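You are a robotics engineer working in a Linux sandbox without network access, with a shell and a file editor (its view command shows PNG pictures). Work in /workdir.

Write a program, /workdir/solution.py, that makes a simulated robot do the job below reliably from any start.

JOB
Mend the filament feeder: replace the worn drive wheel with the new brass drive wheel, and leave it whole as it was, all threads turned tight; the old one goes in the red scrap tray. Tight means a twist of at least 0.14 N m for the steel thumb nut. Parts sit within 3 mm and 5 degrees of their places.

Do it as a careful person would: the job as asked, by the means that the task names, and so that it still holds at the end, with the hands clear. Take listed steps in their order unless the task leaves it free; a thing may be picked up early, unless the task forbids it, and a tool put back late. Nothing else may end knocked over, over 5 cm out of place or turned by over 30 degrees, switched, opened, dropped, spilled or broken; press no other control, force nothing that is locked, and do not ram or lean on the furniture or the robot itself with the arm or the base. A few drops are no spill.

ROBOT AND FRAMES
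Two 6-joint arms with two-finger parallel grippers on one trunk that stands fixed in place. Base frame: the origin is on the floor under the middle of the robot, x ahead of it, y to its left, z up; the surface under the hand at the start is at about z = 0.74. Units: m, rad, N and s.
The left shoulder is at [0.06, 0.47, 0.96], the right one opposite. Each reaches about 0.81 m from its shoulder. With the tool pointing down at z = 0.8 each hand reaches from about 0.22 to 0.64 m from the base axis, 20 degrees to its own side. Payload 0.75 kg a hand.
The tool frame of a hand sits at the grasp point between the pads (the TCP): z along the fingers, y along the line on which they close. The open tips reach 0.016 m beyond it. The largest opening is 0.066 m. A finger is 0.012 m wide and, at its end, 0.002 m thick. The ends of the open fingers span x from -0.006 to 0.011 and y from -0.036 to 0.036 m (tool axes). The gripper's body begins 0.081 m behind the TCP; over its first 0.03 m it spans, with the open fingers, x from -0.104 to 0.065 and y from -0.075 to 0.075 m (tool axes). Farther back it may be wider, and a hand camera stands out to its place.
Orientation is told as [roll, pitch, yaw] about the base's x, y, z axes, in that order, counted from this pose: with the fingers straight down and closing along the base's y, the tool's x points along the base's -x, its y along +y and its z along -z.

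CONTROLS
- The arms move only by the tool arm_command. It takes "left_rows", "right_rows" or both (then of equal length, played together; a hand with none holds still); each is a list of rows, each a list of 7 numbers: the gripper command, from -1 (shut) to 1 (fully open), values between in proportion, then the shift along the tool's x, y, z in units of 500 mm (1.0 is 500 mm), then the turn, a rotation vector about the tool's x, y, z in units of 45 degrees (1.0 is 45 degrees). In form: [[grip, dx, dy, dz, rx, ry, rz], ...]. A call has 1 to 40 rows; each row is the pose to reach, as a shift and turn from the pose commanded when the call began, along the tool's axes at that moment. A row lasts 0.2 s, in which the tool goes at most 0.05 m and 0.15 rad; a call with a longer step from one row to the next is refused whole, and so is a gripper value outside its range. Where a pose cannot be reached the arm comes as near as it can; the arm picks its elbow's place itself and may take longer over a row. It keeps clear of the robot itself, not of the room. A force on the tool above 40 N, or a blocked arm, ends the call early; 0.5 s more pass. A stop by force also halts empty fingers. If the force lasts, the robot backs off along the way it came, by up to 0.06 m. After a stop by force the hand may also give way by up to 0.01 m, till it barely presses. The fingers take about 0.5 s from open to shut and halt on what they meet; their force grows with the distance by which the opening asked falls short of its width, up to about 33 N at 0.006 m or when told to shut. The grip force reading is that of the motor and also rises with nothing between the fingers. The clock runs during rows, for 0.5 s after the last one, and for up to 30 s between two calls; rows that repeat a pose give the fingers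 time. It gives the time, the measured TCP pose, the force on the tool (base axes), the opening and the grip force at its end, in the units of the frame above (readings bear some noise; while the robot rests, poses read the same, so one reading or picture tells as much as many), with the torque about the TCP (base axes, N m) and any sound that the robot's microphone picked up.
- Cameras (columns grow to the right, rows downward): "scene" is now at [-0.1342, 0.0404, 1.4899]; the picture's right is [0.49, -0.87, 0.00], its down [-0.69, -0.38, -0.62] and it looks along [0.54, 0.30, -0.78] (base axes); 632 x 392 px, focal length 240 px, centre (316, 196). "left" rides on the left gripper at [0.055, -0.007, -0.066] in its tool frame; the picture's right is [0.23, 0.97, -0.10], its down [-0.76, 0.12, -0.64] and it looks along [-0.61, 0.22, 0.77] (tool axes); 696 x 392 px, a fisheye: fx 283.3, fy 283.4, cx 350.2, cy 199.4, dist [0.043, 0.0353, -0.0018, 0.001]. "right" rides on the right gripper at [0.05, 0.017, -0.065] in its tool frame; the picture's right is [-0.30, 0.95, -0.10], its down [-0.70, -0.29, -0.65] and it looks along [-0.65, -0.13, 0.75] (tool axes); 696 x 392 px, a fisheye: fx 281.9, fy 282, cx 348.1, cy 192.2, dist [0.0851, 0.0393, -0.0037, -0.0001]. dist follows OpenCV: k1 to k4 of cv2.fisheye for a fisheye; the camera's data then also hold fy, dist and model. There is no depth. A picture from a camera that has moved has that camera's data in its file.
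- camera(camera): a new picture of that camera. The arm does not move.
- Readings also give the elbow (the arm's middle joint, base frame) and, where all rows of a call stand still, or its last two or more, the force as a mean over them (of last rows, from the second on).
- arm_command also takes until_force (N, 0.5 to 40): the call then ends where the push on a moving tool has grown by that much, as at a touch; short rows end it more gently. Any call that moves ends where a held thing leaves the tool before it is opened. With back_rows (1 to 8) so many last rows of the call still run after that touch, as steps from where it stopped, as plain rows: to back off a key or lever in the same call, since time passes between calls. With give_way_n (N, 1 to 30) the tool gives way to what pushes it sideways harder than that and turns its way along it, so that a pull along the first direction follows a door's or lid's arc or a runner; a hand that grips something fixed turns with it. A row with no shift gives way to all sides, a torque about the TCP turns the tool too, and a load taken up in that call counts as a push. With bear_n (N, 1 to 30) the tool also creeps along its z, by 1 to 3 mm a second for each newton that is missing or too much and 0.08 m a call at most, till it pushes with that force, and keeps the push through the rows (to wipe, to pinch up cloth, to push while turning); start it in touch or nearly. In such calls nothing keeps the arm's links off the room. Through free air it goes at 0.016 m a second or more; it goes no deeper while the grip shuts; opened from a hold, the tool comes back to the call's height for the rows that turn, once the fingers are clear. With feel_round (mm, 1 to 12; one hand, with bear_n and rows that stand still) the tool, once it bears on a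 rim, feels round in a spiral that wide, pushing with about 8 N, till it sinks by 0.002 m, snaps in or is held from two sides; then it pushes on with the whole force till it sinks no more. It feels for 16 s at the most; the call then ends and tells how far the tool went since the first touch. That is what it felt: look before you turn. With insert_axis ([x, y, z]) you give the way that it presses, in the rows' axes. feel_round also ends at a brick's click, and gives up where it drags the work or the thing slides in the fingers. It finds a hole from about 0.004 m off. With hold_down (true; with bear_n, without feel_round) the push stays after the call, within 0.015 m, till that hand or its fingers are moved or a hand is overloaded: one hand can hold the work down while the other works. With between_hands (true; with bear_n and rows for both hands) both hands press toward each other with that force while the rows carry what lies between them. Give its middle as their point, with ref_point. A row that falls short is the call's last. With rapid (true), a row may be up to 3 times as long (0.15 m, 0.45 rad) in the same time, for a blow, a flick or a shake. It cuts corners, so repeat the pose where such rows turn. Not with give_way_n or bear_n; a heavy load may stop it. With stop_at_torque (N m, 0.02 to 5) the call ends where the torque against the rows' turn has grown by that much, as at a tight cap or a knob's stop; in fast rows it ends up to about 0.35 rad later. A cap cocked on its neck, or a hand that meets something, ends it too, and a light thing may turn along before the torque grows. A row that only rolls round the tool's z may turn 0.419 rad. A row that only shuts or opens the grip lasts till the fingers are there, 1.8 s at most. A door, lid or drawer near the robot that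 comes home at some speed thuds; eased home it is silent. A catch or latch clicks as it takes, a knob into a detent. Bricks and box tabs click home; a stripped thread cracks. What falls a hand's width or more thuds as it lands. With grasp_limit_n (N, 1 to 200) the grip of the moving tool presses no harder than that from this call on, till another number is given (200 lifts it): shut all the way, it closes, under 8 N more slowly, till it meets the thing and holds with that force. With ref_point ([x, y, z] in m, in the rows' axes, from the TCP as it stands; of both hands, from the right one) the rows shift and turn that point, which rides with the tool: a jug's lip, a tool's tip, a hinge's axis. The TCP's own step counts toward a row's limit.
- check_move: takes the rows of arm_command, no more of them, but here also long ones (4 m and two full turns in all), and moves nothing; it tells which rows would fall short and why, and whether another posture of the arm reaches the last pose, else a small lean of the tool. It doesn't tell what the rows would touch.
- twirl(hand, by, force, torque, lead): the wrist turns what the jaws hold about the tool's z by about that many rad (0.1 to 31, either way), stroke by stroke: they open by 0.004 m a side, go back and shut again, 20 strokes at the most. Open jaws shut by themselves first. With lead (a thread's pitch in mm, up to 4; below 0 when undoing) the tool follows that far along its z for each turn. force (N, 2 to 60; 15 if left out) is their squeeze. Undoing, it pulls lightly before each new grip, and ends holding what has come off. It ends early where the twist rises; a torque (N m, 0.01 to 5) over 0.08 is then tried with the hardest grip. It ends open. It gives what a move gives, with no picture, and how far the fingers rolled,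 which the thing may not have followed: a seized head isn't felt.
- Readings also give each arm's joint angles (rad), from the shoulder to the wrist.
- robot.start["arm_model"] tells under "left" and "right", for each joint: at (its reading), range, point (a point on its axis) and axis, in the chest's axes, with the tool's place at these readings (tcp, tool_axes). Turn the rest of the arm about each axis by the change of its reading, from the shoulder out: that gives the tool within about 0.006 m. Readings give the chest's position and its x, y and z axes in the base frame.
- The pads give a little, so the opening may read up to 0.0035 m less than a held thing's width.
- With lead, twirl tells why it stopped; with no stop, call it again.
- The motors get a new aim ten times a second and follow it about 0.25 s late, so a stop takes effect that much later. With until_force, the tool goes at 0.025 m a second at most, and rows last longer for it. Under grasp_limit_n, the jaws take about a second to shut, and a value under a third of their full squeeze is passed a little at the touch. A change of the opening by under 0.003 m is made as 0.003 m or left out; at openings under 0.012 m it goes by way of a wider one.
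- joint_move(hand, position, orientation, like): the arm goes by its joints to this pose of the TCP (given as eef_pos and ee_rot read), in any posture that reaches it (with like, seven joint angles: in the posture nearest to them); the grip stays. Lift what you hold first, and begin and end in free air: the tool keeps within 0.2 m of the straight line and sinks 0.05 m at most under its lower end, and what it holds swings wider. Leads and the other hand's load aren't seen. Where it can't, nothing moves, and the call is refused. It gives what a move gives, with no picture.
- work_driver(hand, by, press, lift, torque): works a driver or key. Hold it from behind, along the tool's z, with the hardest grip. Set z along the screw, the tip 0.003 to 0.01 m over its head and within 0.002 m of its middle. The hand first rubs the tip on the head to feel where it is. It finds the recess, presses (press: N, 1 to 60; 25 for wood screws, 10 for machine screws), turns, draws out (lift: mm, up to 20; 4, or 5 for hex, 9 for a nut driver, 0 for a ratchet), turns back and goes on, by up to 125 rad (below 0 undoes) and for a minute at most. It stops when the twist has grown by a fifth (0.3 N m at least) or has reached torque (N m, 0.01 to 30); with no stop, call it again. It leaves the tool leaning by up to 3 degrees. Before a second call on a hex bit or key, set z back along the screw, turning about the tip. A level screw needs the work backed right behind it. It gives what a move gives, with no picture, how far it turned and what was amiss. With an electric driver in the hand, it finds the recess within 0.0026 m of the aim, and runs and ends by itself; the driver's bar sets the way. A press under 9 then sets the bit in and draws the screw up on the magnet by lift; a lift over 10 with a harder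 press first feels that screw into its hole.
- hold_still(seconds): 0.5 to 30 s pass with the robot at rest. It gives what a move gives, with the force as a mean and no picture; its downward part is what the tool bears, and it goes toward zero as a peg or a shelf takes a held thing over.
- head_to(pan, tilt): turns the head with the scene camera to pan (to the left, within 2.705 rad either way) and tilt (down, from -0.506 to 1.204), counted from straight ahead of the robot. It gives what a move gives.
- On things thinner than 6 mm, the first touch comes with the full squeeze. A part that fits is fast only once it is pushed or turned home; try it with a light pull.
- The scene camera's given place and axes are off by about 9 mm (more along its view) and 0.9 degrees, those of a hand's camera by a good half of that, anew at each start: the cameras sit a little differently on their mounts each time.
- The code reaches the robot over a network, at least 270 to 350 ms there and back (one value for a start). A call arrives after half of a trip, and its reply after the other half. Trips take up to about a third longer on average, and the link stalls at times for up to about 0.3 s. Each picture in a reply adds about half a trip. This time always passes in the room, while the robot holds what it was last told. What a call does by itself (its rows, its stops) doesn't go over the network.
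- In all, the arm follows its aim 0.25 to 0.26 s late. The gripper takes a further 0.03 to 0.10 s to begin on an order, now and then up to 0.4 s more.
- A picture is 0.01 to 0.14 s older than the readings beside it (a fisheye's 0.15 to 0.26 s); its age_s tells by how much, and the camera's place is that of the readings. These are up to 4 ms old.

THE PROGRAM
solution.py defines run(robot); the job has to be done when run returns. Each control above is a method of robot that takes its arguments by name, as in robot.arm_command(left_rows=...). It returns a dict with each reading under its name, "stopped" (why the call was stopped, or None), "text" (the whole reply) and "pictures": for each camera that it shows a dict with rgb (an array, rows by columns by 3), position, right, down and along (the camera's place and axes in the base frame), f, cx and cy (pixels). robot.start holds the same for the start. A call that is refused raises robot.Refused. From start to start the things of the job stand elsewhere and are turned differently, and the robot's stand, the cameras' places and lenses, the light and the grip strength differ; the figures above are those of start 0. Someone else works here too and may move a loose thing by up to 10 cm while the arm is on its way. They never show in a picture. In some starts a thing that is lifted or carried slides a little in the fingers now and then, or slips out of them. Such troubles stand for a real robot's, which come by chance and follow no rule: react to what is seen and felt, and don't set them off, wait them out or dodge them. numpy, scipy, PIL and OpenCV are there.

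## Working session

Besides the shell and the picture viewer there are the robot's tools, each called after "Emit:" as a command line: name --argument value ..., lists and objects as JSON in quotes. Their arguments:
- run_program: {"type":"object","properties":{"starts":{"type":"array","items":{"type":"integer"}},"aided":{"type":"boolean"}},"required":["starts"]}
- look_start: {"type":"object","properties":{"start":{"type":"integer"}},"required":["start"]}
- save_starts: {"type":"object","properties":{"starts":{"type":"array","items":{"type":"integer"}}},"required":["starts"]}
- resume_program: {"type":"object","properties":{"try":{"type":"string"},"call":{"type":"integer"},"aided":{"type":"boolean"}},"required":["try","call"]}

Start 0 reads:
time: 0.0
left_eef_pos: [0.3793, 0.4493, 1.0515]
left_ee_rot: [0.002, 0.021, 0.0]
left_ft_force: [0.1, 0.9, -1.0]
left_wrist_torque: [0.0, -0.04, -0.03]
left_finger_gap: 0.066
left_gripper_force: 0.0
left_joint angles: [0.065, -0.115, 0.0, 1.731, -0.002, 1.546, 0.065]
left_elbow: [0.0851, 0.468, 1.2651]
right_eef_pos: [0.3512, -0.0033, 1.0009]
right_ee_rot: [-0.019, 0.012, 0.012]
right_ft_force: [-0.3, -0.1, 0.2]
right_wrist_torque: [-0.01, 0.02, 0.01]
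right_finger_gap: 0.066
right_gripper_force: 0.0
right_joint angles: [1.012, 0.906, 0.0, 0.316, 0.0, 1.944, 1.0]
right_elbow: [0.2051, -0.2381, 1.0979]
chest position: [-0.0, -0.0001, 0.9599]
chest axes: [[1.0, 0.0, 0.0], [0.0, 1.0, 0.0], [0.0, 0.0, 1.0]]
head pan, tilt: [0.506, 0.902]
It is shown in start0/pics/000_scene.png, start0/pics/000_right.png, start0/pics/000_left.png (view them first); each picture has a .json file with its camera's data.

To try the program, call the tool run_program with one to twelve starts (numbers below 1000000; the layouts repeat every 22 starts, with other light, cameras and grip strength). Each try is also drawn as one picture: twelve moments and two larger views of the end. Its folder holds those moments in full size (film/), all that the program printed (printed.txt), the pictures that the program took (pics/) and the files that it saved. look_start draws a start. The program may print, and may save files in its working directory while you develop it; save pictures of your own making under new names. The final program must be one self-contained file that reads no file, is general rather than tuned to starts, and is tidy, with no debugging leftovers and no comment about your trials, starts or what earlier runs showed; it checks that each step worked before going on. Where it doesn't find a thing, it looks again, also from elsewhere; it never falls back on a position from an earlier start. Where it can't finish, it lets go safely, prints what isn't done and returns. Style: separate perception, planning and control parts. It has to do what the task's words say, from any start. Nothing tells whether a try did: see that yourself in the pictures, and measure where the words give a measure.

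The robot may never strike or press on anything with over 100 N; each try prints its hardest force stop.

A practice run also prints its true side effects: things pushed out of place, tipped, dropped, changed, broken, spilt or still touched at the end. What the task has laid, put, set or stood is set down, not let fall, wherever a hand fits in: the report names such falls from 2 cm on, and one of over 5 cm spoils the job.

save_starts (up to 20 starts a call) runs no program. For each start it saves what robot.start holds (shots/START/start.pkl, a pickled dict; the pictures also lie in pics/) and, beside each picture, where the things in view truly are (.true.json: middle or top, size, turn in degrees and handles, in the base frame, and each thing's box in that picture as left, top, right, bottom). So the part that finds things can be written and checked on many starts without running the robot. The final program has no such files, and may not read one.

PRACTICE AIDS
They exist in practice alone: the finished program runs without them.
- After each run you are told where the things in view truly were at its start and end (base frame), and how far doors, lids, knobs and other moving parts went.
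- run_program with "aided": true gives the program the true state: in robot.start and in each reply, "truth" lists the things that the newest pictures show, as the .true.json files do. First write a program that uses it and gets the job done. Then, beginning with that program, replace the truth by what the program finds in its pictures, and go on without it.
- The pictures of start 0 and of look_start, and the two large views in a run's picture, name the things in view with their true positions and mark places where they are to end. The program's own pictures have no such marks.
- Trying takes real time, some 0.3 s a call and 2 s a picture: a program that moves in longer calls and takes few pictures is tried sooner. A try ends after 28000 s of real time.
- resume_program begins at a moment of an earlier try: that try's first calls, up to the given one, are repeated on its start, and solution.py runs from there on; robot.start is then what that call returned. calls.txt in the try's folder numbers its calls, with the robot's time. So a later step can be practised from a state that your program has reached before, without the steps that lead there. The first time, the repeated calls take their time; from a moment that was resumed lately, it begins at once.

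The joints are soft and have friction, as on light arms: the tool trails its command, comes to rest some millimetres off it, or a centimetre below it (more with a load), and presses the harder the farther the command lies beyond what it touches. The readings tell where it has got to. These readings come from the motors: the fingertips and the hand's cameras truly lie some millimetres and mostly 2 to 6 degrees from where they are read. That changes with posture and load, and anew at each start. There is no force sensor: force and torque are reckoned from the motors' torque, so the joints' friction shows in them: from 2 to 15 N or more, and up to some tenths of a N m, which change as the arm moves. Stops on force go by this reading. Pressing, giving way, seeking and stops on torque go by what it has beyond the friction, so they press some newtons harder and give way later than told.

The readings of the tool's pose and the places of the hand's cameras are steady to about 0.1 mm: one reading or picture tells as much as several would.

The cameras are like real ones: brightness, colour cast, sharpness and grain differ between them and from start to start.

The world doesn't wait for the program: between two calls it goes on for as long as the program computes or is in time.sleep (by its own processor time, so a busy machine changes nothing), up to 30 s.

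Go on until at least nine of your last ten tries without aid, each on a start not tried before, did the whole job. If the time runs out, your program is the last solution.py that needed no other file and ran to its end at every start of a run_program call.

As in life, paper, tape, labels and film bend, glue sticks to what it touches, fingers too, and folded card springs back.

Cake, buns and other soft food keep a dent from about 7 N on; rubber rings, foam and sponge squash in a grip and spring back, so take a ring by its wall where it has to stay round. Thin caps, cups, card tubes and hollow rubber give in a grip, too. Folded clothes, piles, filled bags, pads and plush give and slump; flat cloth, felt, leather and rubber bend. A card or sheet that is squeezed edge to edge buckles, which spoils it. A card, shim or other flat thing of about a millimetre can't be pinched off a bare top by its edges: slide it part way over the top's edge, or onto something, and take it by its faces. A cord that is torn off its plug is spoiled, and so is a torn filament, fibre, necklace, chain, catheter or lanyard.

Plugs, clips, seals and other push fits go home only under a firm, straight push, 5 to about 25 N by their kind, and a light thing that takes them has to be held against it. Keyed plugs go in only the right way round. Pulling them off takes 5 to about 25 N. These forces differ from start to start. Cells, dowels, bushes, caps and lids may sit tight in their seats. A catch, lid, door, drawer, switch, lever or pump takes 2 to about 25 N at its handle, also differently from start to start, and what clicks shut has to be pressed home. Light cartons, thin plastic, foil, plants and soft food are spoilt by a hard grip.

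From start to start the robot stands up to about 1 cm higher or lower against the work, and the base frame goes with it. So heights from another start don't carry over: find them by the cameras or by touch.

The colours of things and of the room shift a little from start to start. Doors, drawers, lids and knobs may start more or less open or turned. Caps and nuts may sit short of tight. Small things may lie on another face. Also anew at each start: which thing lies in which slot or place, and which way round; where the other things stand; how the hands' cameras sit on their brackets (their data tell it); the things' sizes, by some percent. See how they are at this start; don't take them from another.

```bash
cd /workdir; ls -laR . | head -50; cat start0/pics/*.json; nproc; python3 -c "import cv2, scipy, numpy; print(cv2.__version__, scipy.__version__, numpy.__version__)"
```

```text
.:
total 16
drwxr-xr-x  4 agent agent 4096 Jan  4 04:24 .
drwxr-xr-x 22 root  root  4096 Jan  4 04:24 ..
drwxr-xr-x  2 agent agent 4096 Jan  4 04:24 pics
drwxr-xr-x  3 agent agent 4096 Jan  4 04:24 start0

./pics:
total 8
drwxr-xr-x 2 agent agent 4096 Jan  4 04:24 .
drwxr-xr-x 4 agent agent 4096 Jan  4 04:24 ..

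./start0:
total 12
drwxr-xr-x 3 agent agent 4096 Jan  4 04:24 .
drwxr-xr-x 4 agent agent 4096 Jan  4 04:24 ..
drwxr-xr-x 2 agent agent 4096 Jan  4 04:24 pics

./start0/pics:
total 1104
drwxr-xr-x 2 agent agent   4096 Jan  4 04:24 .
drwxr-xr-x 3 agent agent   4096 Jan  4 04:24 ..
-rw-r--r-- 1 agent agent    271 Jan  1  1970 000_left.json
-rw-r--r-- 1 agent agent 355098 Jan  1  1970 000_left.png
-rw-r--r-- 1 agent agent    274 Jan  1  1970 000_right.json
-rw-r--r-- 1 agent agent 377678 Jan  1  1970 000_right.png
-rw-r--r-- 1 agent agent    198 Jan  1  1970 000_scene.json
-rw-r--r-- 1 agent agent 371208 Jan  1  1970 000_scene.png
{"position": [0.3253, 0.442, 1.1181], "right": [-0.2283, 0.9682, 0.1021], "down": [0.7756, 0.1176, 0.6201], "along": [0.5884, 0.2208, -0.7779], "f": 283.3, "cx": 350.2, "cy": 199.4, "fy": 283.4, "dist": [0.043, 0.0353, -0.0018, 0.001], "model": "fisheye", "age_s": 0.184}{"position": [0.301, 0.0142, 1.0668], "right": [0.289, 0.9542, 0.0775], "down": [0.7124, -0.2684, 0.6484], "along": [0.6394, -0.1322, -0.7574], "f": 281.9, "cx": 348.1, "cy": 192.2, "fy": 282.0, "dist": [0.0851, 0.0393, -0.0037, -0.0001], "model": "fisheye", "age_s": 0.232}{"position": [-0.1342, 0.0404, 1.4899], "right": [0.4854, -0.8743, 0.0], "down": [-0.6861, -0.3808, -0.6199], "along": [0.542, 0.3009, -0.7847], "f": 239.9, "cx": 316.0, "cy": 196.0, "age_s": 0.027}2
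4.12.0 1.16.1 2.3.5
```

View /workdir/start0/pics/000_scene.png

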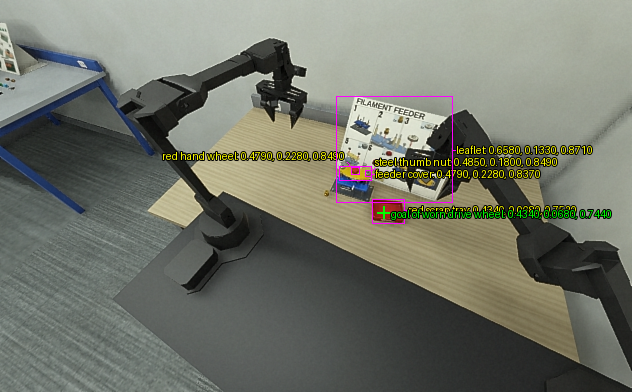

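View /workdir/start0/pics/000_right.png

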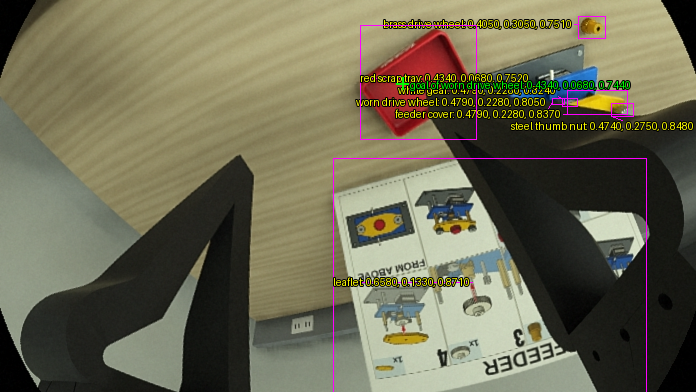

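View /workdir/start0/pics/000_left.png

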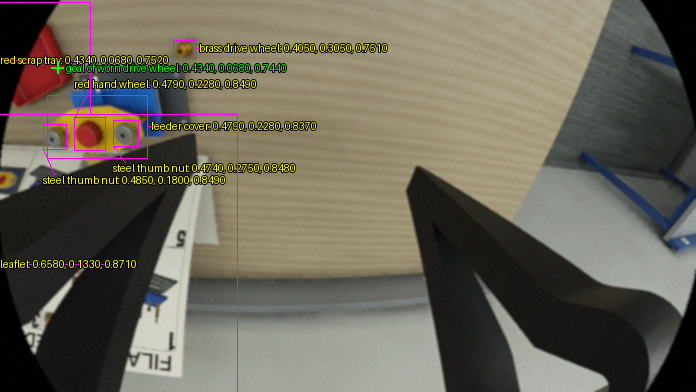

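Emit:
save_starts --starts '[0,1,2,3,4,5,6,7,8,9,10,11,12,13,14,15,16,17,18,19]'

```text
shots/0: start.pkl, pics/000_scene.true.json, pics/000_right.true.json, pics/000_left.true.json
shots/1: start.pkl, pics/000_scene.true.json, pics/000_right.true.json, pics/000_left.true.json
shots/2: start.pkl, pics/000_scene.true.json, pics/000_right.true.json, pics/000_left.true.json
shots/3: start.pkl, pics/000_scene.true.json, pics/000_right.true.json, pics/000_left.true.json
shots/4: start.pkl, pics/000_scene.true.json, pics/000_right.true.json, pics/000_left.true.json
shots/5: start.pkl, pics/000_scene.true.json, pics/000_right.true.json, pics/000_left.true.json
shots/6: start.pkl, pics/000_scene.true.json, pics/000_right.true.json, pics/000_left.true.json
shots/7: start.pkl, pics/000_scene.true.json, pics/000_right.true.json, pics/000_left.true.json
shots/8: start.pkl, pics/000_scene.true.json, pics/000_right.true.json, pics/000_left.true.json
shots/9: start.pkl, pics/000_scene.true.json, pics/000_right.true.json, pics/000_left.true.json
shots/10: start.pkl, pics/000_scene.true.json, pics/000_right.true.json, pics/000_left.true.json
shots/11: start.pkl, pics/000_scene.true.json, pics/000_right.true.json, pics/000_left.true.json
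shots/12: start.pkl, pics/000_scene.true.json, pics/000_right.true.json, pics/000_left.true.json
shots/13: start.pkl, pics/000_scene.true.json, pics/000_right.true.json, pics/000_left.true.json
shots/14: start.pkl, pics/000_scene.true.json, pics/000_right.true.json, pics/000_left.true.json
shots/15: start.pkl, pics/000_scene.true.json, pics/000_right.true.json, pics/000_left.true.json
shots/16: start.pkl, pics/000_scene.true.json, pics/000_right.true.json, pics/000_left.true.json
shots/17: start.pkl, pics/000_scene.true.json, pics/000_right.true.json, pics/000_left.true.json
shots/18: start.pkl, pics/000_scene.true.json, pics/000_right.true.json, pics/000_left.true.json
shots/19: start.pkl, pics/000_scene.true.json, pics/000_right.true.json, pics/000_left.true.json
```

```bash
cd /workdir; ls -R shots | head -40; for f in shots/0/pics/*.true.json; do echo $f; cat $f; echo; done
```

```text
shots:
0
1
10
11
12
13
14
15
16
17
18
19
2
3
4
5
6
7
8
9

shots/0:
pics
start.pkl

shots/0/pics:
000_left.json
000_left.png
000_left.true.json
000_right.json
000_right.png
000_right.true.json
000_scene.json
000_scene.png
000_scene.true.json

shots/1:
pics
start.pkl
shots/0/pics/000_left.true.json
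{"time_s": 0.0, "things": [{"name": "brass drive wheel", "centre": [0.405, 0.305, 0.751], "size": [0.018, 0.018, 0.022], "yaw": -143.0, "tilt": 0, "foot_top_z": [0.74, 0.762], "box": [173, 40, 195, 59]}, {"name": "white gear", "centre": [0.479, 0.228, 0.824], "size": [0.035, 0.035, 0.016], "yaw": -83.0, "tilt": 0, "foot_top_z": [0.816, 0.832]}, {"name": "feeder cover", "centre": [0.479, 0.228, 0.837], "size": [0.118, 0.05, 0.008], "yaw": -83.0, "tilt": 0, "foot_top_z": [0.833, 0.841], "box": [47, 95, 147, 158]}, {"name": "steel thumb nut", "centre": [0.474, 0.275, 0.848], "size": [0.021, 0.021, 0.014], "yaw": 58.0, "tilt": 0, "foot_top_z": [0.841, 0.855], "box": [113, 120, 138, 146]}, {"name": "steel thumb nut", "centre": [0.485, 0.18, 0.849], "size": [0.021, 0.021, 0.014], "yaw": 144.0, "tilt": 0, "foot_top_z": [0.842, 0.856], "box": [43, 124, 66, 149]}, {"name": "red hand wheel", "centre": [0.479, 0.228, 0.849], "size": [0.028, 0.028, 0.014], "yaw": -83.0, "tilt": 0, "foot_top_z": [0.842, 0.856], "box": [74, 117, 105, 150]}, {"name": "worn drive wheel", "centre": [0.479, 0.228, 0.805], "size": [0.018, 0.018, 0.022], "yaw": -83.0, "tilt": 0, "foot_top_z": [0.794, 0.816]}, {"name": "scrap", "top": [0.434, 0.068, 0.744], "size": [0.105, 0.078], "yaw": -68.0}, {"name": "red scrap tray", "centre": [0.434, 0.068, 0.752], "size": [0.111, 0.084, 0.025], "yaw": -68.0, "tilt": 0, "foot_top_z": [0.74, 0.765], "box": [-2, 2, 90, 114]}, {"name": "leaflet", "centre": [0.658, 0.133, 0.871], "size": [0.415, 0.19, 0.262], "yaw": -88.0, "tilt": 0, "foot_top_z": [0.74, 1.002], "box": [-5, 114, 237, 411]}]}
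shots/0/pics/000_right.true.json
{"time_s": 0.0, "things": [{"name": "brass drive wheel", "centre": [0.405, 0.305, 0.751], "size": [0.018, 0.018, 0.022], "yaw": -143.0, "tilt": 0, "foot_top_z": [0.74, 0.762], "box": [578, 16, 605, 38]}, {"name": "white gear", "centre": [0.479, 0.228, 0.824], "size": [0.035, 0.035, 0.016], "yaw": -83.0, "tilt": 0, "foot_top_z": [0.816, 0.832], "box": [562, 98, 577, 106]}, {"name": "feeder cover", "centre": [0.479, 0.228, 0.837], "size": [0.118, 0.05, 0.008], "yaw": -83.0, "tilt": 0, "foot_top_z": [0.833, 0.841], "box": [567, 90, 627, 114]}, {"name": "steel thumb nut", "centre": [0.474, 0.275, 0.848], "size": [0.021, 0.021, 0.014], "yaw": 58.0, "tilt": 0, "foot_top_z": [0.841, 0.855], "box": [611, 103, 633, 116]}, {"name": "steel thumb nut", "centre": [0.485, 0.18, 0.849], "size": [0.021, 0.021, 0.014], "yaw": 144.0, "tilt": 0, "foot_top_z": [0.842, 0.856]}, {"name": "red hand wheel", "centre": [0.479, 0.228, 0.849], "size": [0.028, 0.028, 0.014], "yaw": -83.0, "tilt": 0, "foot_top_z": [0.842, 0.856]}, {"name": "worn drive wheel", "centre": [0.479, 0.228, 0.805], "size": [0.018, 0.018, 0.022], "yaw": -83.0, "tilt": 0, "foot_top_z": [0.794, 0.816], "box": [552, 98, 564, 104]}, {"name": "scrap", "top": [0.434, 0.068, 0.744], "size": [0.105, 0.078], "yaw": -68.0}, {"name": "red scrap tray", "centre": [0.434, 0.068, 0.752], "size": [0.111, 0.084, 0.025], "yaw": -68.0, "tilt": 0, "foot_top_z": [0.74, 0.765], "box": [360, 25, 476, 139]}, {"name": "leaflet", "centre": [0.658, 0.133, 0.871], "size": [0.415, 0.19, 0.262], "yaw": -88.0, "tilt": 0, "foot_top_z": [0.74, 1.002], "box": [333, 158, 646, 403]}]}
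shots/0/pics/000_scene.true.json
{"time_s": 0.0, "things": [{"name": "brass drive wheel", "centre": [0.405, 0.305, 0.751], "size": [0.018, 0.018, 0.022], "yaw": -143.0, "tilt": 0, "foot_top_z": [0.74, 0.762]}, {"name": "white gear", "centre": [0.479, 0.228, 0.824], "size": [0.035, 0.035, 0.016], "yaw": -83.0, "tilt": 0, "foot_top_z": [0.816, 0.832]}, {"name": "feeder cover", "centre": [0.479, 0.228, 0.837], "size": [0.118, 0.05, 0.008], "yaw": -83.0, "tilt": 0, "foot_top_z": [0.833, 0.841], "box": [339, 166, 371, 180]}, {"name": "steel thumb nut", "centre": [0.474, 0.275, 0.848], "size": [0.021, 0.021, 0.014], "yaw": 58.0, "tilt": 0, "foot_top_z": [0.841, 0.855]}, {"name": "steel thumb nut", "centre": [0.485, 0.18, 0.849], "size": [0.021, 0.021, 0.014], "yaw": 144.0, "tilt": 0, "foot_top_z": [0.842, 0.856], "box": [365, 170, 371, 176]}, {"name": "red hand wheel", "centre": [0.479, 0.228, 0.849], "size": [0.028, 0.028, 0.014], "yaw": -83.0, "tilt": 0, "foot_top_z": [0.842, 0.856], "box": [351, 167, 359, 174]}, {"name": "worn drive wheel", "centre": [0.479, 0.228, 0.805], "size": [0.018, 0.018, 0.022], "yaw": -83.0, "tilt": 0, "foot_top_z": [0.794, 0.816]}, {"name": "scrap", "top": [0.434, 0.068, 0.744], "size": [0.105, 0.078], "yaw": -68.0}, {"name": "red scrap tray", "centre": [0.434, 0.068, 0.752], "size": [0.111, 0.084, 0.025], "yaw": -68.0, "tilt": 0, "foot_top_z": [0.74, 0.765], "box": [372, 199, 404, 223]}, {"name": "leaflet", "centre": [0.658, 0.133, 0.871], "size": [0.415, 0.19, 0.262], "yaw": -88.0, "tilt": 0, "foot_top_z": [0.74, 1.002], "box": [336, 96, 452, 202]}]}
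```

```bash
cd /workdir; cat > tab.py <<'E'
import json,glob,pickle,numpy as np
for s in range(20):
    th={}
    for c in ['scene','left','right']:
        for t in json.load(open(f'shots/{s}/pics/000_{c}.true.json'))['things']:
            th[(t['name'],tuple(t.get('centre',t.get('top'))))]=t
    st=pickle.load(open(f'shots/{s}/start.pkl','rb'))
    print('---',s,st['left_eef_pos'],st['right_eef_pos'],st.get('head pan, tilt'))
    for k,t in th.items():
        if k[0]=='scrap':continue
        print('  ',k[0],k[1],t['size'],t['yaw'],t.get('tilt'),t.get('foot_top_z'))
E
python3 tab.py; python3 -c "
import pickle
s=pickle.load(open('/workdir/shots/0/start.pkl','rb'))
for k,v in s.items():
    if k!='pictures': print(k,':',v)
print({k:(v if k!='rgb' else v.shape) for k,v in s['pictures']['left'].items()})
"
```

```text
--- 0 [0.3793, 0.4493, 1.0515] [0.3512, -0.0033, 1.0009] [0.506, 0.902]
   brass drive wheel (0.405, 0.305, 0.751) [0.018, 0.018, 0.022] -143.0 0 [0.74, 0.762]
   white gear (0.479, 0.228, 0.824) [0.035, 0.035, 0.016] -83.0 0 [0.816, 0.832]
   feeder cover (0.479, 0.228, 0.837) [0.118, 0.05, 0.008] -83.0 0 [0.833, 0.841]
   steel thumb nut (0.474, 0.275, 0.848) [0.021, 0.021, 0.014] 58.0 0 [0.841, 0.855]
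   steel thumb nut (0.485, 0.18, 0.849) [0.021, 0.021, 0.014] 144.0 0 [0.842, 0.856]
   red hand wheel (0.479, 0.228, 0.849) [0.028, 0.028, 0.014] -83.0 0 [0.842, 0.856]
   worn drive wheel (0.479, 0.228, 0.805) [0.018, 0.018, 0.022] -83.0 0 [0.794, 0.816]
   red scrap tray (0.434, 0.068, 0.752) [0.111, 0.084, 0.025] -68.0 0 [0.74, 0.765]
   leaflet (0.658, 0.133, 0.871) [0.415, 0.19, 0.262] -88.0 0 [0.74, 1.002]
--- 1 [0.3129, 0.1667, 1.0875] [0.2764, -0.0822, 1.0593] [0.276, 1.002]
   feeder cover (0.502, 0.141, 0.828) [0.113, 0.048, 0.008] -88.0 0 [0.824, 0.832]
   steel thumb nut (0.501, 0.187, 0.839) [0.02, 0.02, 0.013] -10.0 0 [0.833, 0.846]
   steel thumb nut (0.504, 0.095, 0.84) [0.02, 0.02, 0.013] -89.0 0 [0.833, 0.847]
   red hand wheel (0.502, 0.141, 0.84) [0.027, 0.027, 0.013] -88.0 0 [0.833, 0.846]
   red scrap tray (0.573, -0.032, 0.747) [0.115, 0.087, 0.025] 72.0 0 [0.735, 0.759]
--- 2 [0.3952, 0.2034, 1.0011] [0.3384, -0.0955, 1.0007] [0.4, 0.885]
   brass drive wheel (0.32, -0.109, 0.752) [0.018, 0.018, 0.021] 174.0 0 [0.741, 0.763]
   white gear (0.491, 0.149, 0.823) [0.034, 0.034, 0.016] -86.0 0 [0.815, 0.831]
   feeder cover (0.491, 0.149, 0.836) [0.115, 0.049, 0.008] -86.0 0 [0.832, 0.839]
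   steel thumb nut (0.488, 0.195, 0.846) [0.02, 0.02, 0.014] -86.0 0 [0.839, 0.853]
   steel thumb nut (0.494, 0.102, 0.847) [0.02, 0.02, 0.014] 133.0 0 [0.841, 0.854]
   red hand wheel (0.491, 0.149, 0.847) [0.027, 0.027, 0.014] -86.0 0 [0.841, 0.854]
   worn drive wheel (0.491, 0.149, 0.804) [0.018, 0.018, 0.021] -86.0 0 [0.794, 0.815]
   red scrap tray (0.39, -0.012, 0.754) [0.105, 0.084, 0.025] -102.0 0 [0.741, 0.766]
   leaflet (0.709, 0.243, 0.864) [0.389, 0.178, 0.246] -87.0 0 [0.741, 0.987]
--- 3 [0.3496, 0.2284, 1.0755] [0.3393, -0.0928, 0.9969] [0.435, 0.927]
   brass drive wheel (0.562, -0.002, 0.751) [0.017, 0.017, 0.021] -23.0 0 [0.74, 0.761]
   white gear (0.509, 0.107, 0.82) [0.033, 0.033, 0.015] -95.0 0 [0.812, 0.828]
   feeder cover (0.509, 0.107, 0.832) [0.112, 0.047, 0.008] -95.0 0 [0.828, 0.836]
   steel thumb nut (0.513, 0.152, 0.843) [0.02, 0.02, 0.013] -95.0 0 [0.836, 0.849]
   steel thumb nut (0.506, 0.061, 0.843) [0.02, 0.02, 0.013] 171.0 0 [0.837, 0.85]
   red hand wheel (0.509, 0.107, 0.844) [0.027, 0.027, 0.013] -95.0 0 [0.837, 0.85]
   worn drive wheel (0.509, 0.107, 0.802) [0.017, 0.017, 0.021] -95.0 0 [0.791, 0.812]
   red scrap tray (0.37, -0.046, 0.752) [0.114, 0.078, 0.024] 14.0 0 [0.74, 0.764]
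   leaflet (0.721, 0.072, 0.873) [0.422, 0.193, 0.266] -99.0 0 [0.74, 1.007]
--- 4 [0.4067, 0.2451, 1.0345] [0.3478, -0.051, 1.0294] [-0.262, 0.796]
   brass drive wheel (0.349, 0.005, 0.744) [0.018, 0.018, 0.022] -87.0 0 [0.733, 0.755]
   feeder cover (0.489, 0.171, 0.829) [0.117, 0.05, 0.008] -86.0 0 [0.825, 0.833]
   steel thumb nut (0.486, 0.218, 0.84) [0.021, 0.021, 0.014] -86.0 0 [0.833, 0.847]
   steel thumb nut (0.492, 0.123, 0.84) [0.021, 0.021, 0.014] 60.0 0 [0.833, 0.847]
   red hand wheel (0.489, 0.171, 0.841) [0.028, 0.028, 0.014] -86.0 0 [0.834, 0.848]
   red scrap tray (0.49, -0.04, 0.746) [0.113, 0.08, 0.026] -101.0 0 [0.733, 0.758]
   leaflet (0.674, 0.253, 0.862) [0.41, 0.188, 0.259] -82.0 0 [0.733, 0.992]
--- 5 [0.3427, 0.2407, 1.0604] [0.3501, -0.0269, 1.0032] [0.173, 0.876]
   brass drive wheel (0.609, 0.045, 0.754) [0.018, 0.018, 0.022] 58.0 0 [0.743, 0.765]
   white gear (0.569, 0.221, 0.826) [0.035, 0.035, 0.016] -84.0 0 [0.818, 0.834]
   feeder cover (0.569, 0.221, 0.839) [0.117, 0.05, 0.008] -84.0 0 [0.835, 0.843]
   steel thumb nut (0.565, 0.268, 0.85) [0.021, 0.021, 0.014] 52.0 0 [0.843, 0.857]
   steel thumb nut (0.574, 0.173, 0.851) [0.021, 0.021, 0.014] -35.0 0 [0.844, 0.858]
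   red hand wheel (0.569, 0.221, 0.851) [0.028, 0.028, 0.014] -84.0 0 [0.844, 0.858]
   worn drive wheel (0.569, 0.221, 0.807) [0.018, 0.018, 0.022] -84.0 0 [0.796, 0.818]
   red scrap tray (0.426, 0.185, 0.755) [0.117, 0.074, 0.025] -51.0 0 [0.743, 0.768]
--- 6 [0.3173, 0.1576, 1.0417] [0.3749, -0.1832, 0.9882] [0.127, 0.74]
   brass drive wheel (0.435, 0.005, 0.743) [0.017, 0.017, 0.021] -95.0 0 [0.733, 0.753]
   white gear (0.496, 0.095, 0.811) [0.033, 0.033, 0.015] -85.0 0 [0.803, 0.818]
   feeder cover (0.496, 0.095, 0.823) [0.11, 0.047, 0.007] -85.0 0 [0.819, 0.827]
   steel thumb nut (0.492, 0.139, 0.834) [0.02, 0.02, 0.013] 127.0 0 [0.828, 0.841]
   steel thumb nut (0.501, 0.05, 0.833) [0.02, 0.02, 0.013] -85.0 0 [0.827, 0.84]
   red hand wheel (0.496, 0.095, 0.834) [0.026, 0.026, 0.013] -85.0 0 [0.828, 0.841]
   worn drive wheel (0.496, 0.095, 0.793) [0.017, 0.017, 0.021] -85.0 0 [0.783, 0.803]
   red scrap tray (0.409, -0.256, 0.745) [0.104, 0.077, 0.024] 69.0 0 [0.733, 0.757]
--- 7 [0.3199, 0.1513, 1.0067] [0.321, -0.1487, 1.0419] [0.227, 0.764]
   brass drive wheel (0.541, -0.205, 0.76) [0.017, 0.017, 0.021] 65.0 0 [0.75, 0.77]
   feeder cover (0.486, 0.078, 0.841) [0.112, 0.047, 0.008] -83.0 0 [0.838, 0.845]
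   steel thumb nut (0.481, 0.123, 0.853) [0.02, 0.02, 0.013] 47.0 0 [0.846, 0.86]
   steel thumb nut (0.492, 0.033, 0.853) [0.02, 0.02, 0.013] 83.0 0 [0.846, 0.86]
   red hand wheel (0.486, 0.078, 0.853) [0.027, 0.027, 0.013] -83.0 0 [0.846, 0.86]
   red scrap tray (0.381, -0.047, 0.762) [0.118, 0.084, 0.025] 46.0 0 [0.75, 0.775]
   leaflet (0.65, 0.085, 0.881) [0.416, 0.191, 0.263] -83.0 0 [0.75, 1.012]
--- 8 [0.3629, 0.2804, 1.0842] [0.2856, -0.0334, 1.0614] [0.009, 0.843]
   brass drive wheel (0.341, 0.086, 0.756) [0.017, 0.017, 0.021] 87.0 0 [0.746, 0.767]
   feeder cover (0.508, 0.199, 0.839) [0.113, 0.048, 0.008] -85.0 0 [0.835, 0.843]
   steel thumb nut (0.504, 0.245, 0.849) [0.02, 0.02, 0.013] -85.0 0 [0.843, 0.856]
   steel thumb nut (0.511, 0.153, 0.85) [0.02, 0.02, 0.013] 79.0 0 [0.843, 0.856]
   red hand wheel (0.508, 0.199, 0.85) [0.027, 0.027, 0.013] -85.0 0 [0.844, 0.857]
   red scrap tray (0.428, 0.047, 0.757) [0.11, 0.083, 0.023] 63.0 0 [0.746, 0.769]
   leaflet (0.673, 0.185, 0.871) [0.395, 0.181, 0.25] -77.0 0 [0.746, 0.995]
--- 9 [0.3851, 0.2527, 1.0418] [0.3403, -0.0871, 0.988] [0.103, 0.679]
   brass drive wheel (0.43, 0.181, 0.744) [0.017, 0.017, 0.021] -87.0 0 [0.734, 0.755]
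   feeder cover (0.516, 0.094, 0.825) [0.11, 0.047, 0.007] -89.0 0 [0.821, 0.828]
   steel thumb nut (0.515, 0.139, 0.835) [0.02, 0.02, 0.013] -89.0 0 [0.828, 0.841]
   steel thumb nut (0.517, 0.049, 0.836) [0.02, 0.02, 0.013] 89.0 0 [0.829, 0.842]
   red hand wheel (0.516, 0.094, 0.836) [0.026, 0.026, 0.013] -89.0 0 [0.829, 0.842]
   red scrap tray (0.477, -0.214, 0.746) [0.115, 0.076, 0.024] 51.0 0 [0.734, 0.758]
   leaflet (0.716, 0.051, 0.861) [0.402, 0.185, 0.254] -100.0 0 [0.734, 0.988]
--- 10 [0.325, 0.1396, 1.0426] [0.2726, -0.095, 1.0742] [0.091, 0.768]
   brass drive wheel (0.44, -0.035, 0.755) [0.017, 0.017, 0.021] -167.0 0 [0.744, 0.765]
   feeder cover (0.512, 0.121, 0.837) [0.113, 0.048, 0.008] -86.0 0 [0.833, 0.841]
   steel thumb nut (0.509, 0.167, 0.847) [0.02, 0.02, 0.013] -86.0 0 [0.84, 0.854]
   steel thumb nut (0.515, 0.075, 0.847) [0.02, 0.02, 0.013] 54.0 0 [0.841, 0.854]
   red hand wheel (0.512, 0.121, 0.848) [0.027, 0.027, 0.013] -86.0 0 [0.842, 0.855]
   worn drive wheel (0.512, 0.121, 0.806) [0.017, 0.017, 0.021] -86.0 0 [0.796, 0.817]
   red scrap tray (0.526, -0.086, 0.756) [0.117, 0.08, 0.024] 84.0 0 [0.744, 0.768]
--- 11 [0.2986, 0.7426, 1.0207] [0.2821, -0.0586, 1.0691] [0.012, 1.028]
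   brass drive wheel (0.373, -0.005, 0.745) [0.018, 0.018, 0.022] 67.0 0 [0.734, 0.756]
   white gear (0.523, 0.136, 0.818) [0.035, 0.035, 0.016] -90.0 0 [0.81, 0.826]
   feeder cover (0.523, 0.136, 0.831) [0.117, 0.05, 0.008] -90.0 0 [0.827, 0.835]
   steel thumb nut (0.524, 0.183, 0.842) [0.021, 0.021, 0.014] -90.0 0 [0.835, 0.848]
   steel thumb nut (0.523, 0.088, 0.842) [0.021, 0.021, 0.014] 2.0 0 [0.835, 0.849]
   red hand wheel (0.523, 0.136, 0.843) [0.028, 0.028, 0.014] -90.0 0 [0.836, 0.85]
   worn drive wheel (0.523, 0.136, 0.799) [0.018, 0.018, 0.022] -90.0 0 [0.788, 0.81]
   red scrap tray (0.442, -0.11, 0.747) [0.105, 0.083, 0.025] -152.0 0 [0.734, 0.759]
--- 12 [0.3474, 0.2329, 1.028] [0.2683, -0.1071, 1.0655] [0.447, 1.028]
   brass drive wheel (0.363, -0.044, 0.747) [0.018, 0.018, 0.021] 66.0 0 [0.737, 0.758]
   feeder cover (0.497, 0.141, 0.831) [0.115, 0.049, 0.008] -84.0 0 [0.827, 0.835]
   steel thumb nut (0.492, 0.187, 0.842) [0.02, 0.02, 0.014] -168.0 0 [0.835, 0.849]
   steel thumb nut (0.501, 0.094, 0.842) [0.02, 0.02, 0.014] -84.0 0 [0.835, 0.848]
   red hand wheel (0.497, 0.141, 0.843) [0.027, 0.027, 0.014] -84.0 0 [0.836, 0.85]
   leaflet (0.711, 0.21, 0.859) [0.388, 0.178, 0.245] -90.0 0 [0.737, 0.982]
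   red scrap tray (0.533, -0.039, 0.749) [0.114, 0.078, 0.025] 23.0 0 [0.737, 0.761]
--- 13 [0.3628, 0.2077, 1.0499] [0.2834, -0.0514, 1.0649] [0.218, 0.916]
   brass drive wheel (0.46, -0.108, 0.744) [0.017, 0.017, 0.021] 159.0 0 [0.734, 0.754]
   feeder cover (0.531, 0.185, 0.825) [0.11, 0.047, 0.007] -88.0 0 [0.821, 0.828]
   steel thumb nut (0.529, 0.23, 0.836) [0.02, 0.02, 0.013] 24.0 0 [0.829, 0.842]
   steel thumb nut (0.532, 0.14, 0.836) [0.02, 0.02, 0.013] -52.0 0 [0.829, 0.842]
   red hand wheel (0.531, 0.185, 0.836) [0.026, 0.026, 0.013] -88.0 0 [0.829, 0.842]
   leaflet (0.708, 0.278, 0.867) [0.421, 0.193, 0.266] -97.0 0 [0.734, 1.0]
   red scrap tray (0.591, -0.066, 0.747) [0.115, 0.084, 0.027] 142.0 0 [0.734, 0.761]
--- 14 [0.3788, 0.1745, 0.9904] [0.2653, -0.1149, 1.0818] [0.326, 0.791]
   brass drive wheel (0.394, -0.047, 0.744) [0.017, 0.017, 0.021] 131.0 0 [0.733, 0.754]
   feeder cover (0.502, 0.095, 0.825) [0.112, 0.048, 0.008] -91.0 0 [0.822, 0.829]
   steel thumb nut (0.502, 0.14, 0.837) [0.02, 0.02, 0.013] -52.0 0 [0.83, 0.843]
   steel thumb nut (0.501, 0.049, 0.837) [0.02, 0.02, 0.013] 1.0 0 [0.83, 0.843]
   red hand wheel (0.502, 0.095, 0.837) [0.027, 0.027, 0.013] -91.0 0 [0.83, 0.844]
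   red scrap tray (0.498, -0.124, 0.746) [0.105, 0.076, 0.026] -100.0 0 [0.733, 0.759]
   leaflet (0.761, 0.028, 0.864) [0.413, 0.189, 0.261] -87.0 0 [0.733, 0.994]
--- 15 [0.3016, 0.7414, 1.0577] [0.3254, -0.1373, 1.0381] [-0.086, 1.025]
   brass drive wheel (0.352, -0.026, 0.758) [0.018, 0.018, 0.022] 145.0 0 [0.747, 0.769]
   white gear (0.504, 0.128, 0.83) [0.034, 0.034, 0.016] -95.0 0 [0.822, 0.838]
   feeder cover (0.504, 0.128, 0.843) [0.116, 0.049, 0.008] -95.0 0 [0.839, 0.846]
   steel thumb nut (0.507, 0.175, 0.854) [0.021, 0.021, 0.014] -121.0 0 [0.847, 0.861]
   steel thumb nut (0.5, 0.081, 0.853) [0.021, 0.021, 0.014] -95.0 0 [0.846, 0.86]
   red hand wheel (0.504, 0.128, 0.854) [0.027, 0.027, 0.014] -95.0 0 [0.848, 0.861]
   worn drive wheel (0.504, 0.128, 0.811) [0.018, 0.018, 0.022] -95.0 0 [0.8, 0.822]
   red scrap tray (0.503, -0.087, 0.759) [0.118, 0.075, 0.024] 48.0 0 [0.747, 0.771]
--- 16 [0.3347, 0.2512, 1.1017] [0.2792, -0.0714, 1.0576] [0.129, 0.703]
   brass drive wheel (0.542, -0.093, 0.741) [0.018, 0.018, 0.022] -88.0 0 [0.73, 0.752]
   feeder cover (0.554, 0.179, 0.825) [0.116, 0.049, 0.008] -87.0 0 [0.821, 0.829]
   steel thumb nut (0.551, 0.226, 0.837) [0.021, 0.021, 0.014] -94.0 0 [0.83, 0.844]
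   steel thumb nut (0.556, 0.133, 0.836) [0.021, 0.021, 0.014] -87.0 0 [0.829, 0.843]
   red hand wheel (0.554, 0.179, 0.837) [0.027, 0.027, 0.014] -87.0 0 [0.83, 0.844]
   red scrap tray (0.461, -0.021, 0.743) [0.102, 0.084, 0.026] -3.0 0 [0.73, 0.756]
--- 17 [0.3089, 0.173, 1.0493] [0.3417, -0.0839, 0.9854] [0.073, 0.693]
   brass drive wheel (0.387, 0.054, 0.742) [0.017, 0.017, 0.02] -7.0 0 [0.732, 0.752]
   feeder cover (0.525, 0.139, 0.822) [0.109, 0.046, 0.007] -91.0 0 [0.818, 0.825]
   steel thumb nut (0.526, 0.184, 0.832) [0.019, 0.019, 0.013] -91.0 0 [0.825, 0.838]
   steel thumb nut (0.524, 0.095, 0.832) [0.019, 0.019, 0.013] -91.0 0 [0.825, 0.838]
   red hand wheel (0.525, 0.139, 0.833) [0.026, 0.026, 0.013] -91.0 0 [0.826, 0.839]
   worn drive wheel (0.525, 0.139, 0.792) [0.017, 0.017, 0.02] -91.0 0 [0.782, 0.802]
   red scrap tray (0.466, -0.153, 0.745) [0.117, 0.075, 0.026] 78.0 0 [0.732, 0.758]
   leaflet (0.724, 0.064, 0.873) [0.449, 0.206, 0.283] -90.0 0 [0.732, 1.015]
--- 18 [0.3164, 0.7264, 1.015] [0.2767, -0.083, 1.0729] [0.042, 0.908]
   brass drive wheel (0.447, -0.236, 0.757) [0.017, 0.017, 0.02] 35.0 0 [0.746, 0.767]
   feeder cover (0.542, 0.141, 0.837) [0.11, 0.047, 0.007] -94.0 0 [0.833, 0.84]
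   red hand wheel (0.542, 0.141, 0.848) [0.026, 0.026, 0.013] -94.0 0 [0.841, 0.855]
   red scrap tray (0.46, -0.046, 0.759) [0.118, 0.075, 0.025] -1.0 0 [0.746, 0.772]
--- 19 [0.3446, 0.2366, 1.0617] [0.3455, -0.064, 0.9897] [0.215, 0.885]
   brass drive wheel (0.517, -0.158, 0.745) [0.017, 0.017, 0.021] 3.0 0 [0.735, 0.756]
   white gear (0.488, 0.195, 0.814) [0.033, 0.033, 0.015] -87.0 0 [0.806, 0.821]
   feeder cover (0.488, 0.195, 0.826) [0.111, 0.047, 0.008] -87.0 0 [0.822, 0.83]
   steel thumb nut (0.485, 0.24, 0.836) [0.02, 0.02, 0.013] -87.0 0 [0.83, 0.843]
   steel thumb nut (0.49, 0.15, 0.836) [0.02, 0.02, 0.013] -87.0 0 [0.83, 0.843]
   red hand wheel (0.488, 0.195, 0.838) [0.026, 0.026, 0.013] -87.0 0 [0.831, 0.844]
   worn drive wheel (0.488, 0.195, 0.796) [0.017, 0.017, 0.021] -87.0 0 [0.786, 0.806]
   red scrap tray (0.435, 0.042, 0.747) [0.116, 0.083, 0.025] -172.0 0 [0.735, 0.76]
   leaflet (0.714, 0.094, 0.87) [0.427, 0.196, 0.27] -79.0 0 [0.735, 1.005]
stopped : None
text : time: 0.0
left_eef_pos: [0.3793, 0.4493, 1.0515]
left_ee_rot: [0.002, 0.021, 0.0]
left_ft_force: [0.1, 0.9, -1.0]
left_wrist_torque: [0.0, -0.04, -0.03]
left_finger_gap: 0.066
left_gripper_force: 0.0
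left_joint angles: [0.065, -0.115, 0.0, 1.731, -0.002, 1.546, 0.065]
left_elbow: [0.0851, 0.468, 1.2651]
right_eef_pos: [0.3512, -0.0033, 1.0009]
right_ee_rot: [-0.019, 0.012, 0.012]
right_ft_force: [-0.3, -0.1, 0.2]
right_wrist_torque: [-0.01, 0.02, 0.01]
right_finger_gap: 0.066
right_gripper_force: 0.0
right_joint angles: [1.012, 0.906, 0.0, 0.316, 0.0, 1.944, 1.0]
right_elbow: [0.2051, -0.2381, 1.0979]
chest position: [-0.0, -0.0001, 0.9599]
chest axes: [[1.0, 0.0, 0.0], [0.0, 1.0, 0.0], [0.0, 0.0, 1.0]]
head pan, tilt: [0.506, 0.902]
time : 0.0
left_eef_pos : [0.3793, 0.4493, 1.0515]
left_ee_rot : [0.002, 0.021, 0.0]
left_ft_force : [0.1, 0.9, -1.0]
left_wrist_torque : [0.0, -0.04, -0.03]
left_finger_gap : 0.066
left_gripper_force : 0.0
left_joint angles : [0.065, -0.115, 0.0, 1.731, -0.002, 1.546, 0.065]
left_elbow : [0.0851, 0.468, 1.2651]
right_eef_pos : [0.3512, -0.0033, 1.0009]
right_ee_rot : [-0.019, 0.012, 0.012]
right_ft_force : [-0.3, -0.1, 0.2]
right_wrist_torque : [-0.01, 0.02, 0.01]
right_finger_gap : 0.066
right_gripper_force : 0.0
right_joint angles : [1.012, 0.906, 0.0, 0.316, 0.0, 1.944, 1.0]
right_elbow : [0.2051, -0.2381, 1.0979]
chest position : [-0.0, -0.0001, 0.9599]
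chest axes : [[1.0, 0.0, 0.0], [0.0, 1.0, 0.0], [0.0, 0.0, 1.0]]
head pan, tilt : [0.506, 0.902]
arm_model : {'left': {'at': [0.0651, -0.11554, 0.00017, 1.73172, -0.00122, 1.54689, 0.06423], 'range': [[-3.05433, 3.05433], [-1.81514, 1.22173], [0.0, 0.0], [0.03491, 3.10669], [-3.05433, 3.05433], [-1.8326, 2.19911], [-3.05433, 3.05433]], 'point': [[0.06, 0.47, -0.0481], [0.06, 0.47, 0.0], [0.06, 0.47, 0.0], [0.0845, 0.4684, 0.3049], [0.2839, 0.4554, 0.2958], [0.3836, 0.4489, 0.2912], [0.3814, 0.4492, 0.1865]], 'axis': [[0.0, 0.0, -1.0], [0.0651, 0.9979, 0.0], [0.0, 0.0, 0.0], [0.0651, 0.9979, 0.0], [-0.9969, 0.065, 0.0454], [0.0651, 0.9979, 0.0012], [0.0214, -0.0026, 0.9998]], 'slides': [False, False, False, False, False, False, False], 'tcp': [0.3794, 0.4494, 0.0915], 'tool_axes': [[-0.9998, 0.0001, 0.0206], [0.0001, 1.0, 0.0026], [-0.0206, 0.0026, -0.9998]]}, 'right': {'at': [1.01264, 0.9067, 0.00017, 0.31503, 0.0007, 1.9436, 1.0006], 'range': [[-3.05433, 3.05433], [-1.81514, 1.22173], [0.0, 0.0], [0.03491, 3.10669], [-3.05433, 3.05433], [-1.8326, 2.19911], [-3.05433, 3.05433]], 'point': [[0.06, -0.47, -0.048], [0.06, -0.47, 0.0], [0.06, -0.47, 0.0], [0.2045, -0.2385, 0.138], [0.3041, -0.079, 0.2064], [0.3538, 0.0007, 0.2406], [0.3524, -0.0014, 0.1359]], 'axis': [[0.0, 0.0, 1.0], [-0.8483, 0.5296, 0.0], [0.0, 0.0, 0.0], [-0.8483, 0.5296, 0.0], [0.4976, 0.7971, 0.342], [-0.8484, 0.5293, 0.0007], [-0.0131, -0.0198, -0.9997]], 'slides': [False, False, False, False, False, False, False], 'tcp': [0.3513, -0.0033, 0.0409], 'tool_axes': [[-0.9999, -0.0114, 0.0126], [-0.0117, 0.9997, -0.0196], [-0.0124, -0.0198, -0.9997]]}}
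{'position': array([0.3253, 0.442 , 1.1181]), 'right': array([-0.2283,  0.9682,  0.1021]), 'down': array([0.7756, 0.1176, 0.6201]), 'along': array([ 0.5884,  0.2208, -0.7779]), 'f': 283.3, 'cx': 350.2, 'cy': 199.4, 'fy': 283.4, 'dist': array([ 0.043 ,  0.0353, -0.0018,  0.001 ]), 'model': 'fisheye', 'age_s': 0.184, 'rgb': (392, 696, 3)}
```

```bash
cd /workdir; python3 -c "
import cv2,numpy as np
ims=[cv2.imread(f'shots/{s}/pics/000_scene.png') for s in range(12)]
cv2.imwrite('/tmp/m.png',np.vstack([np.hstack(ims[i*3:i*3+3]) for i in range(4)]))
"
```

```text
(no output)
```

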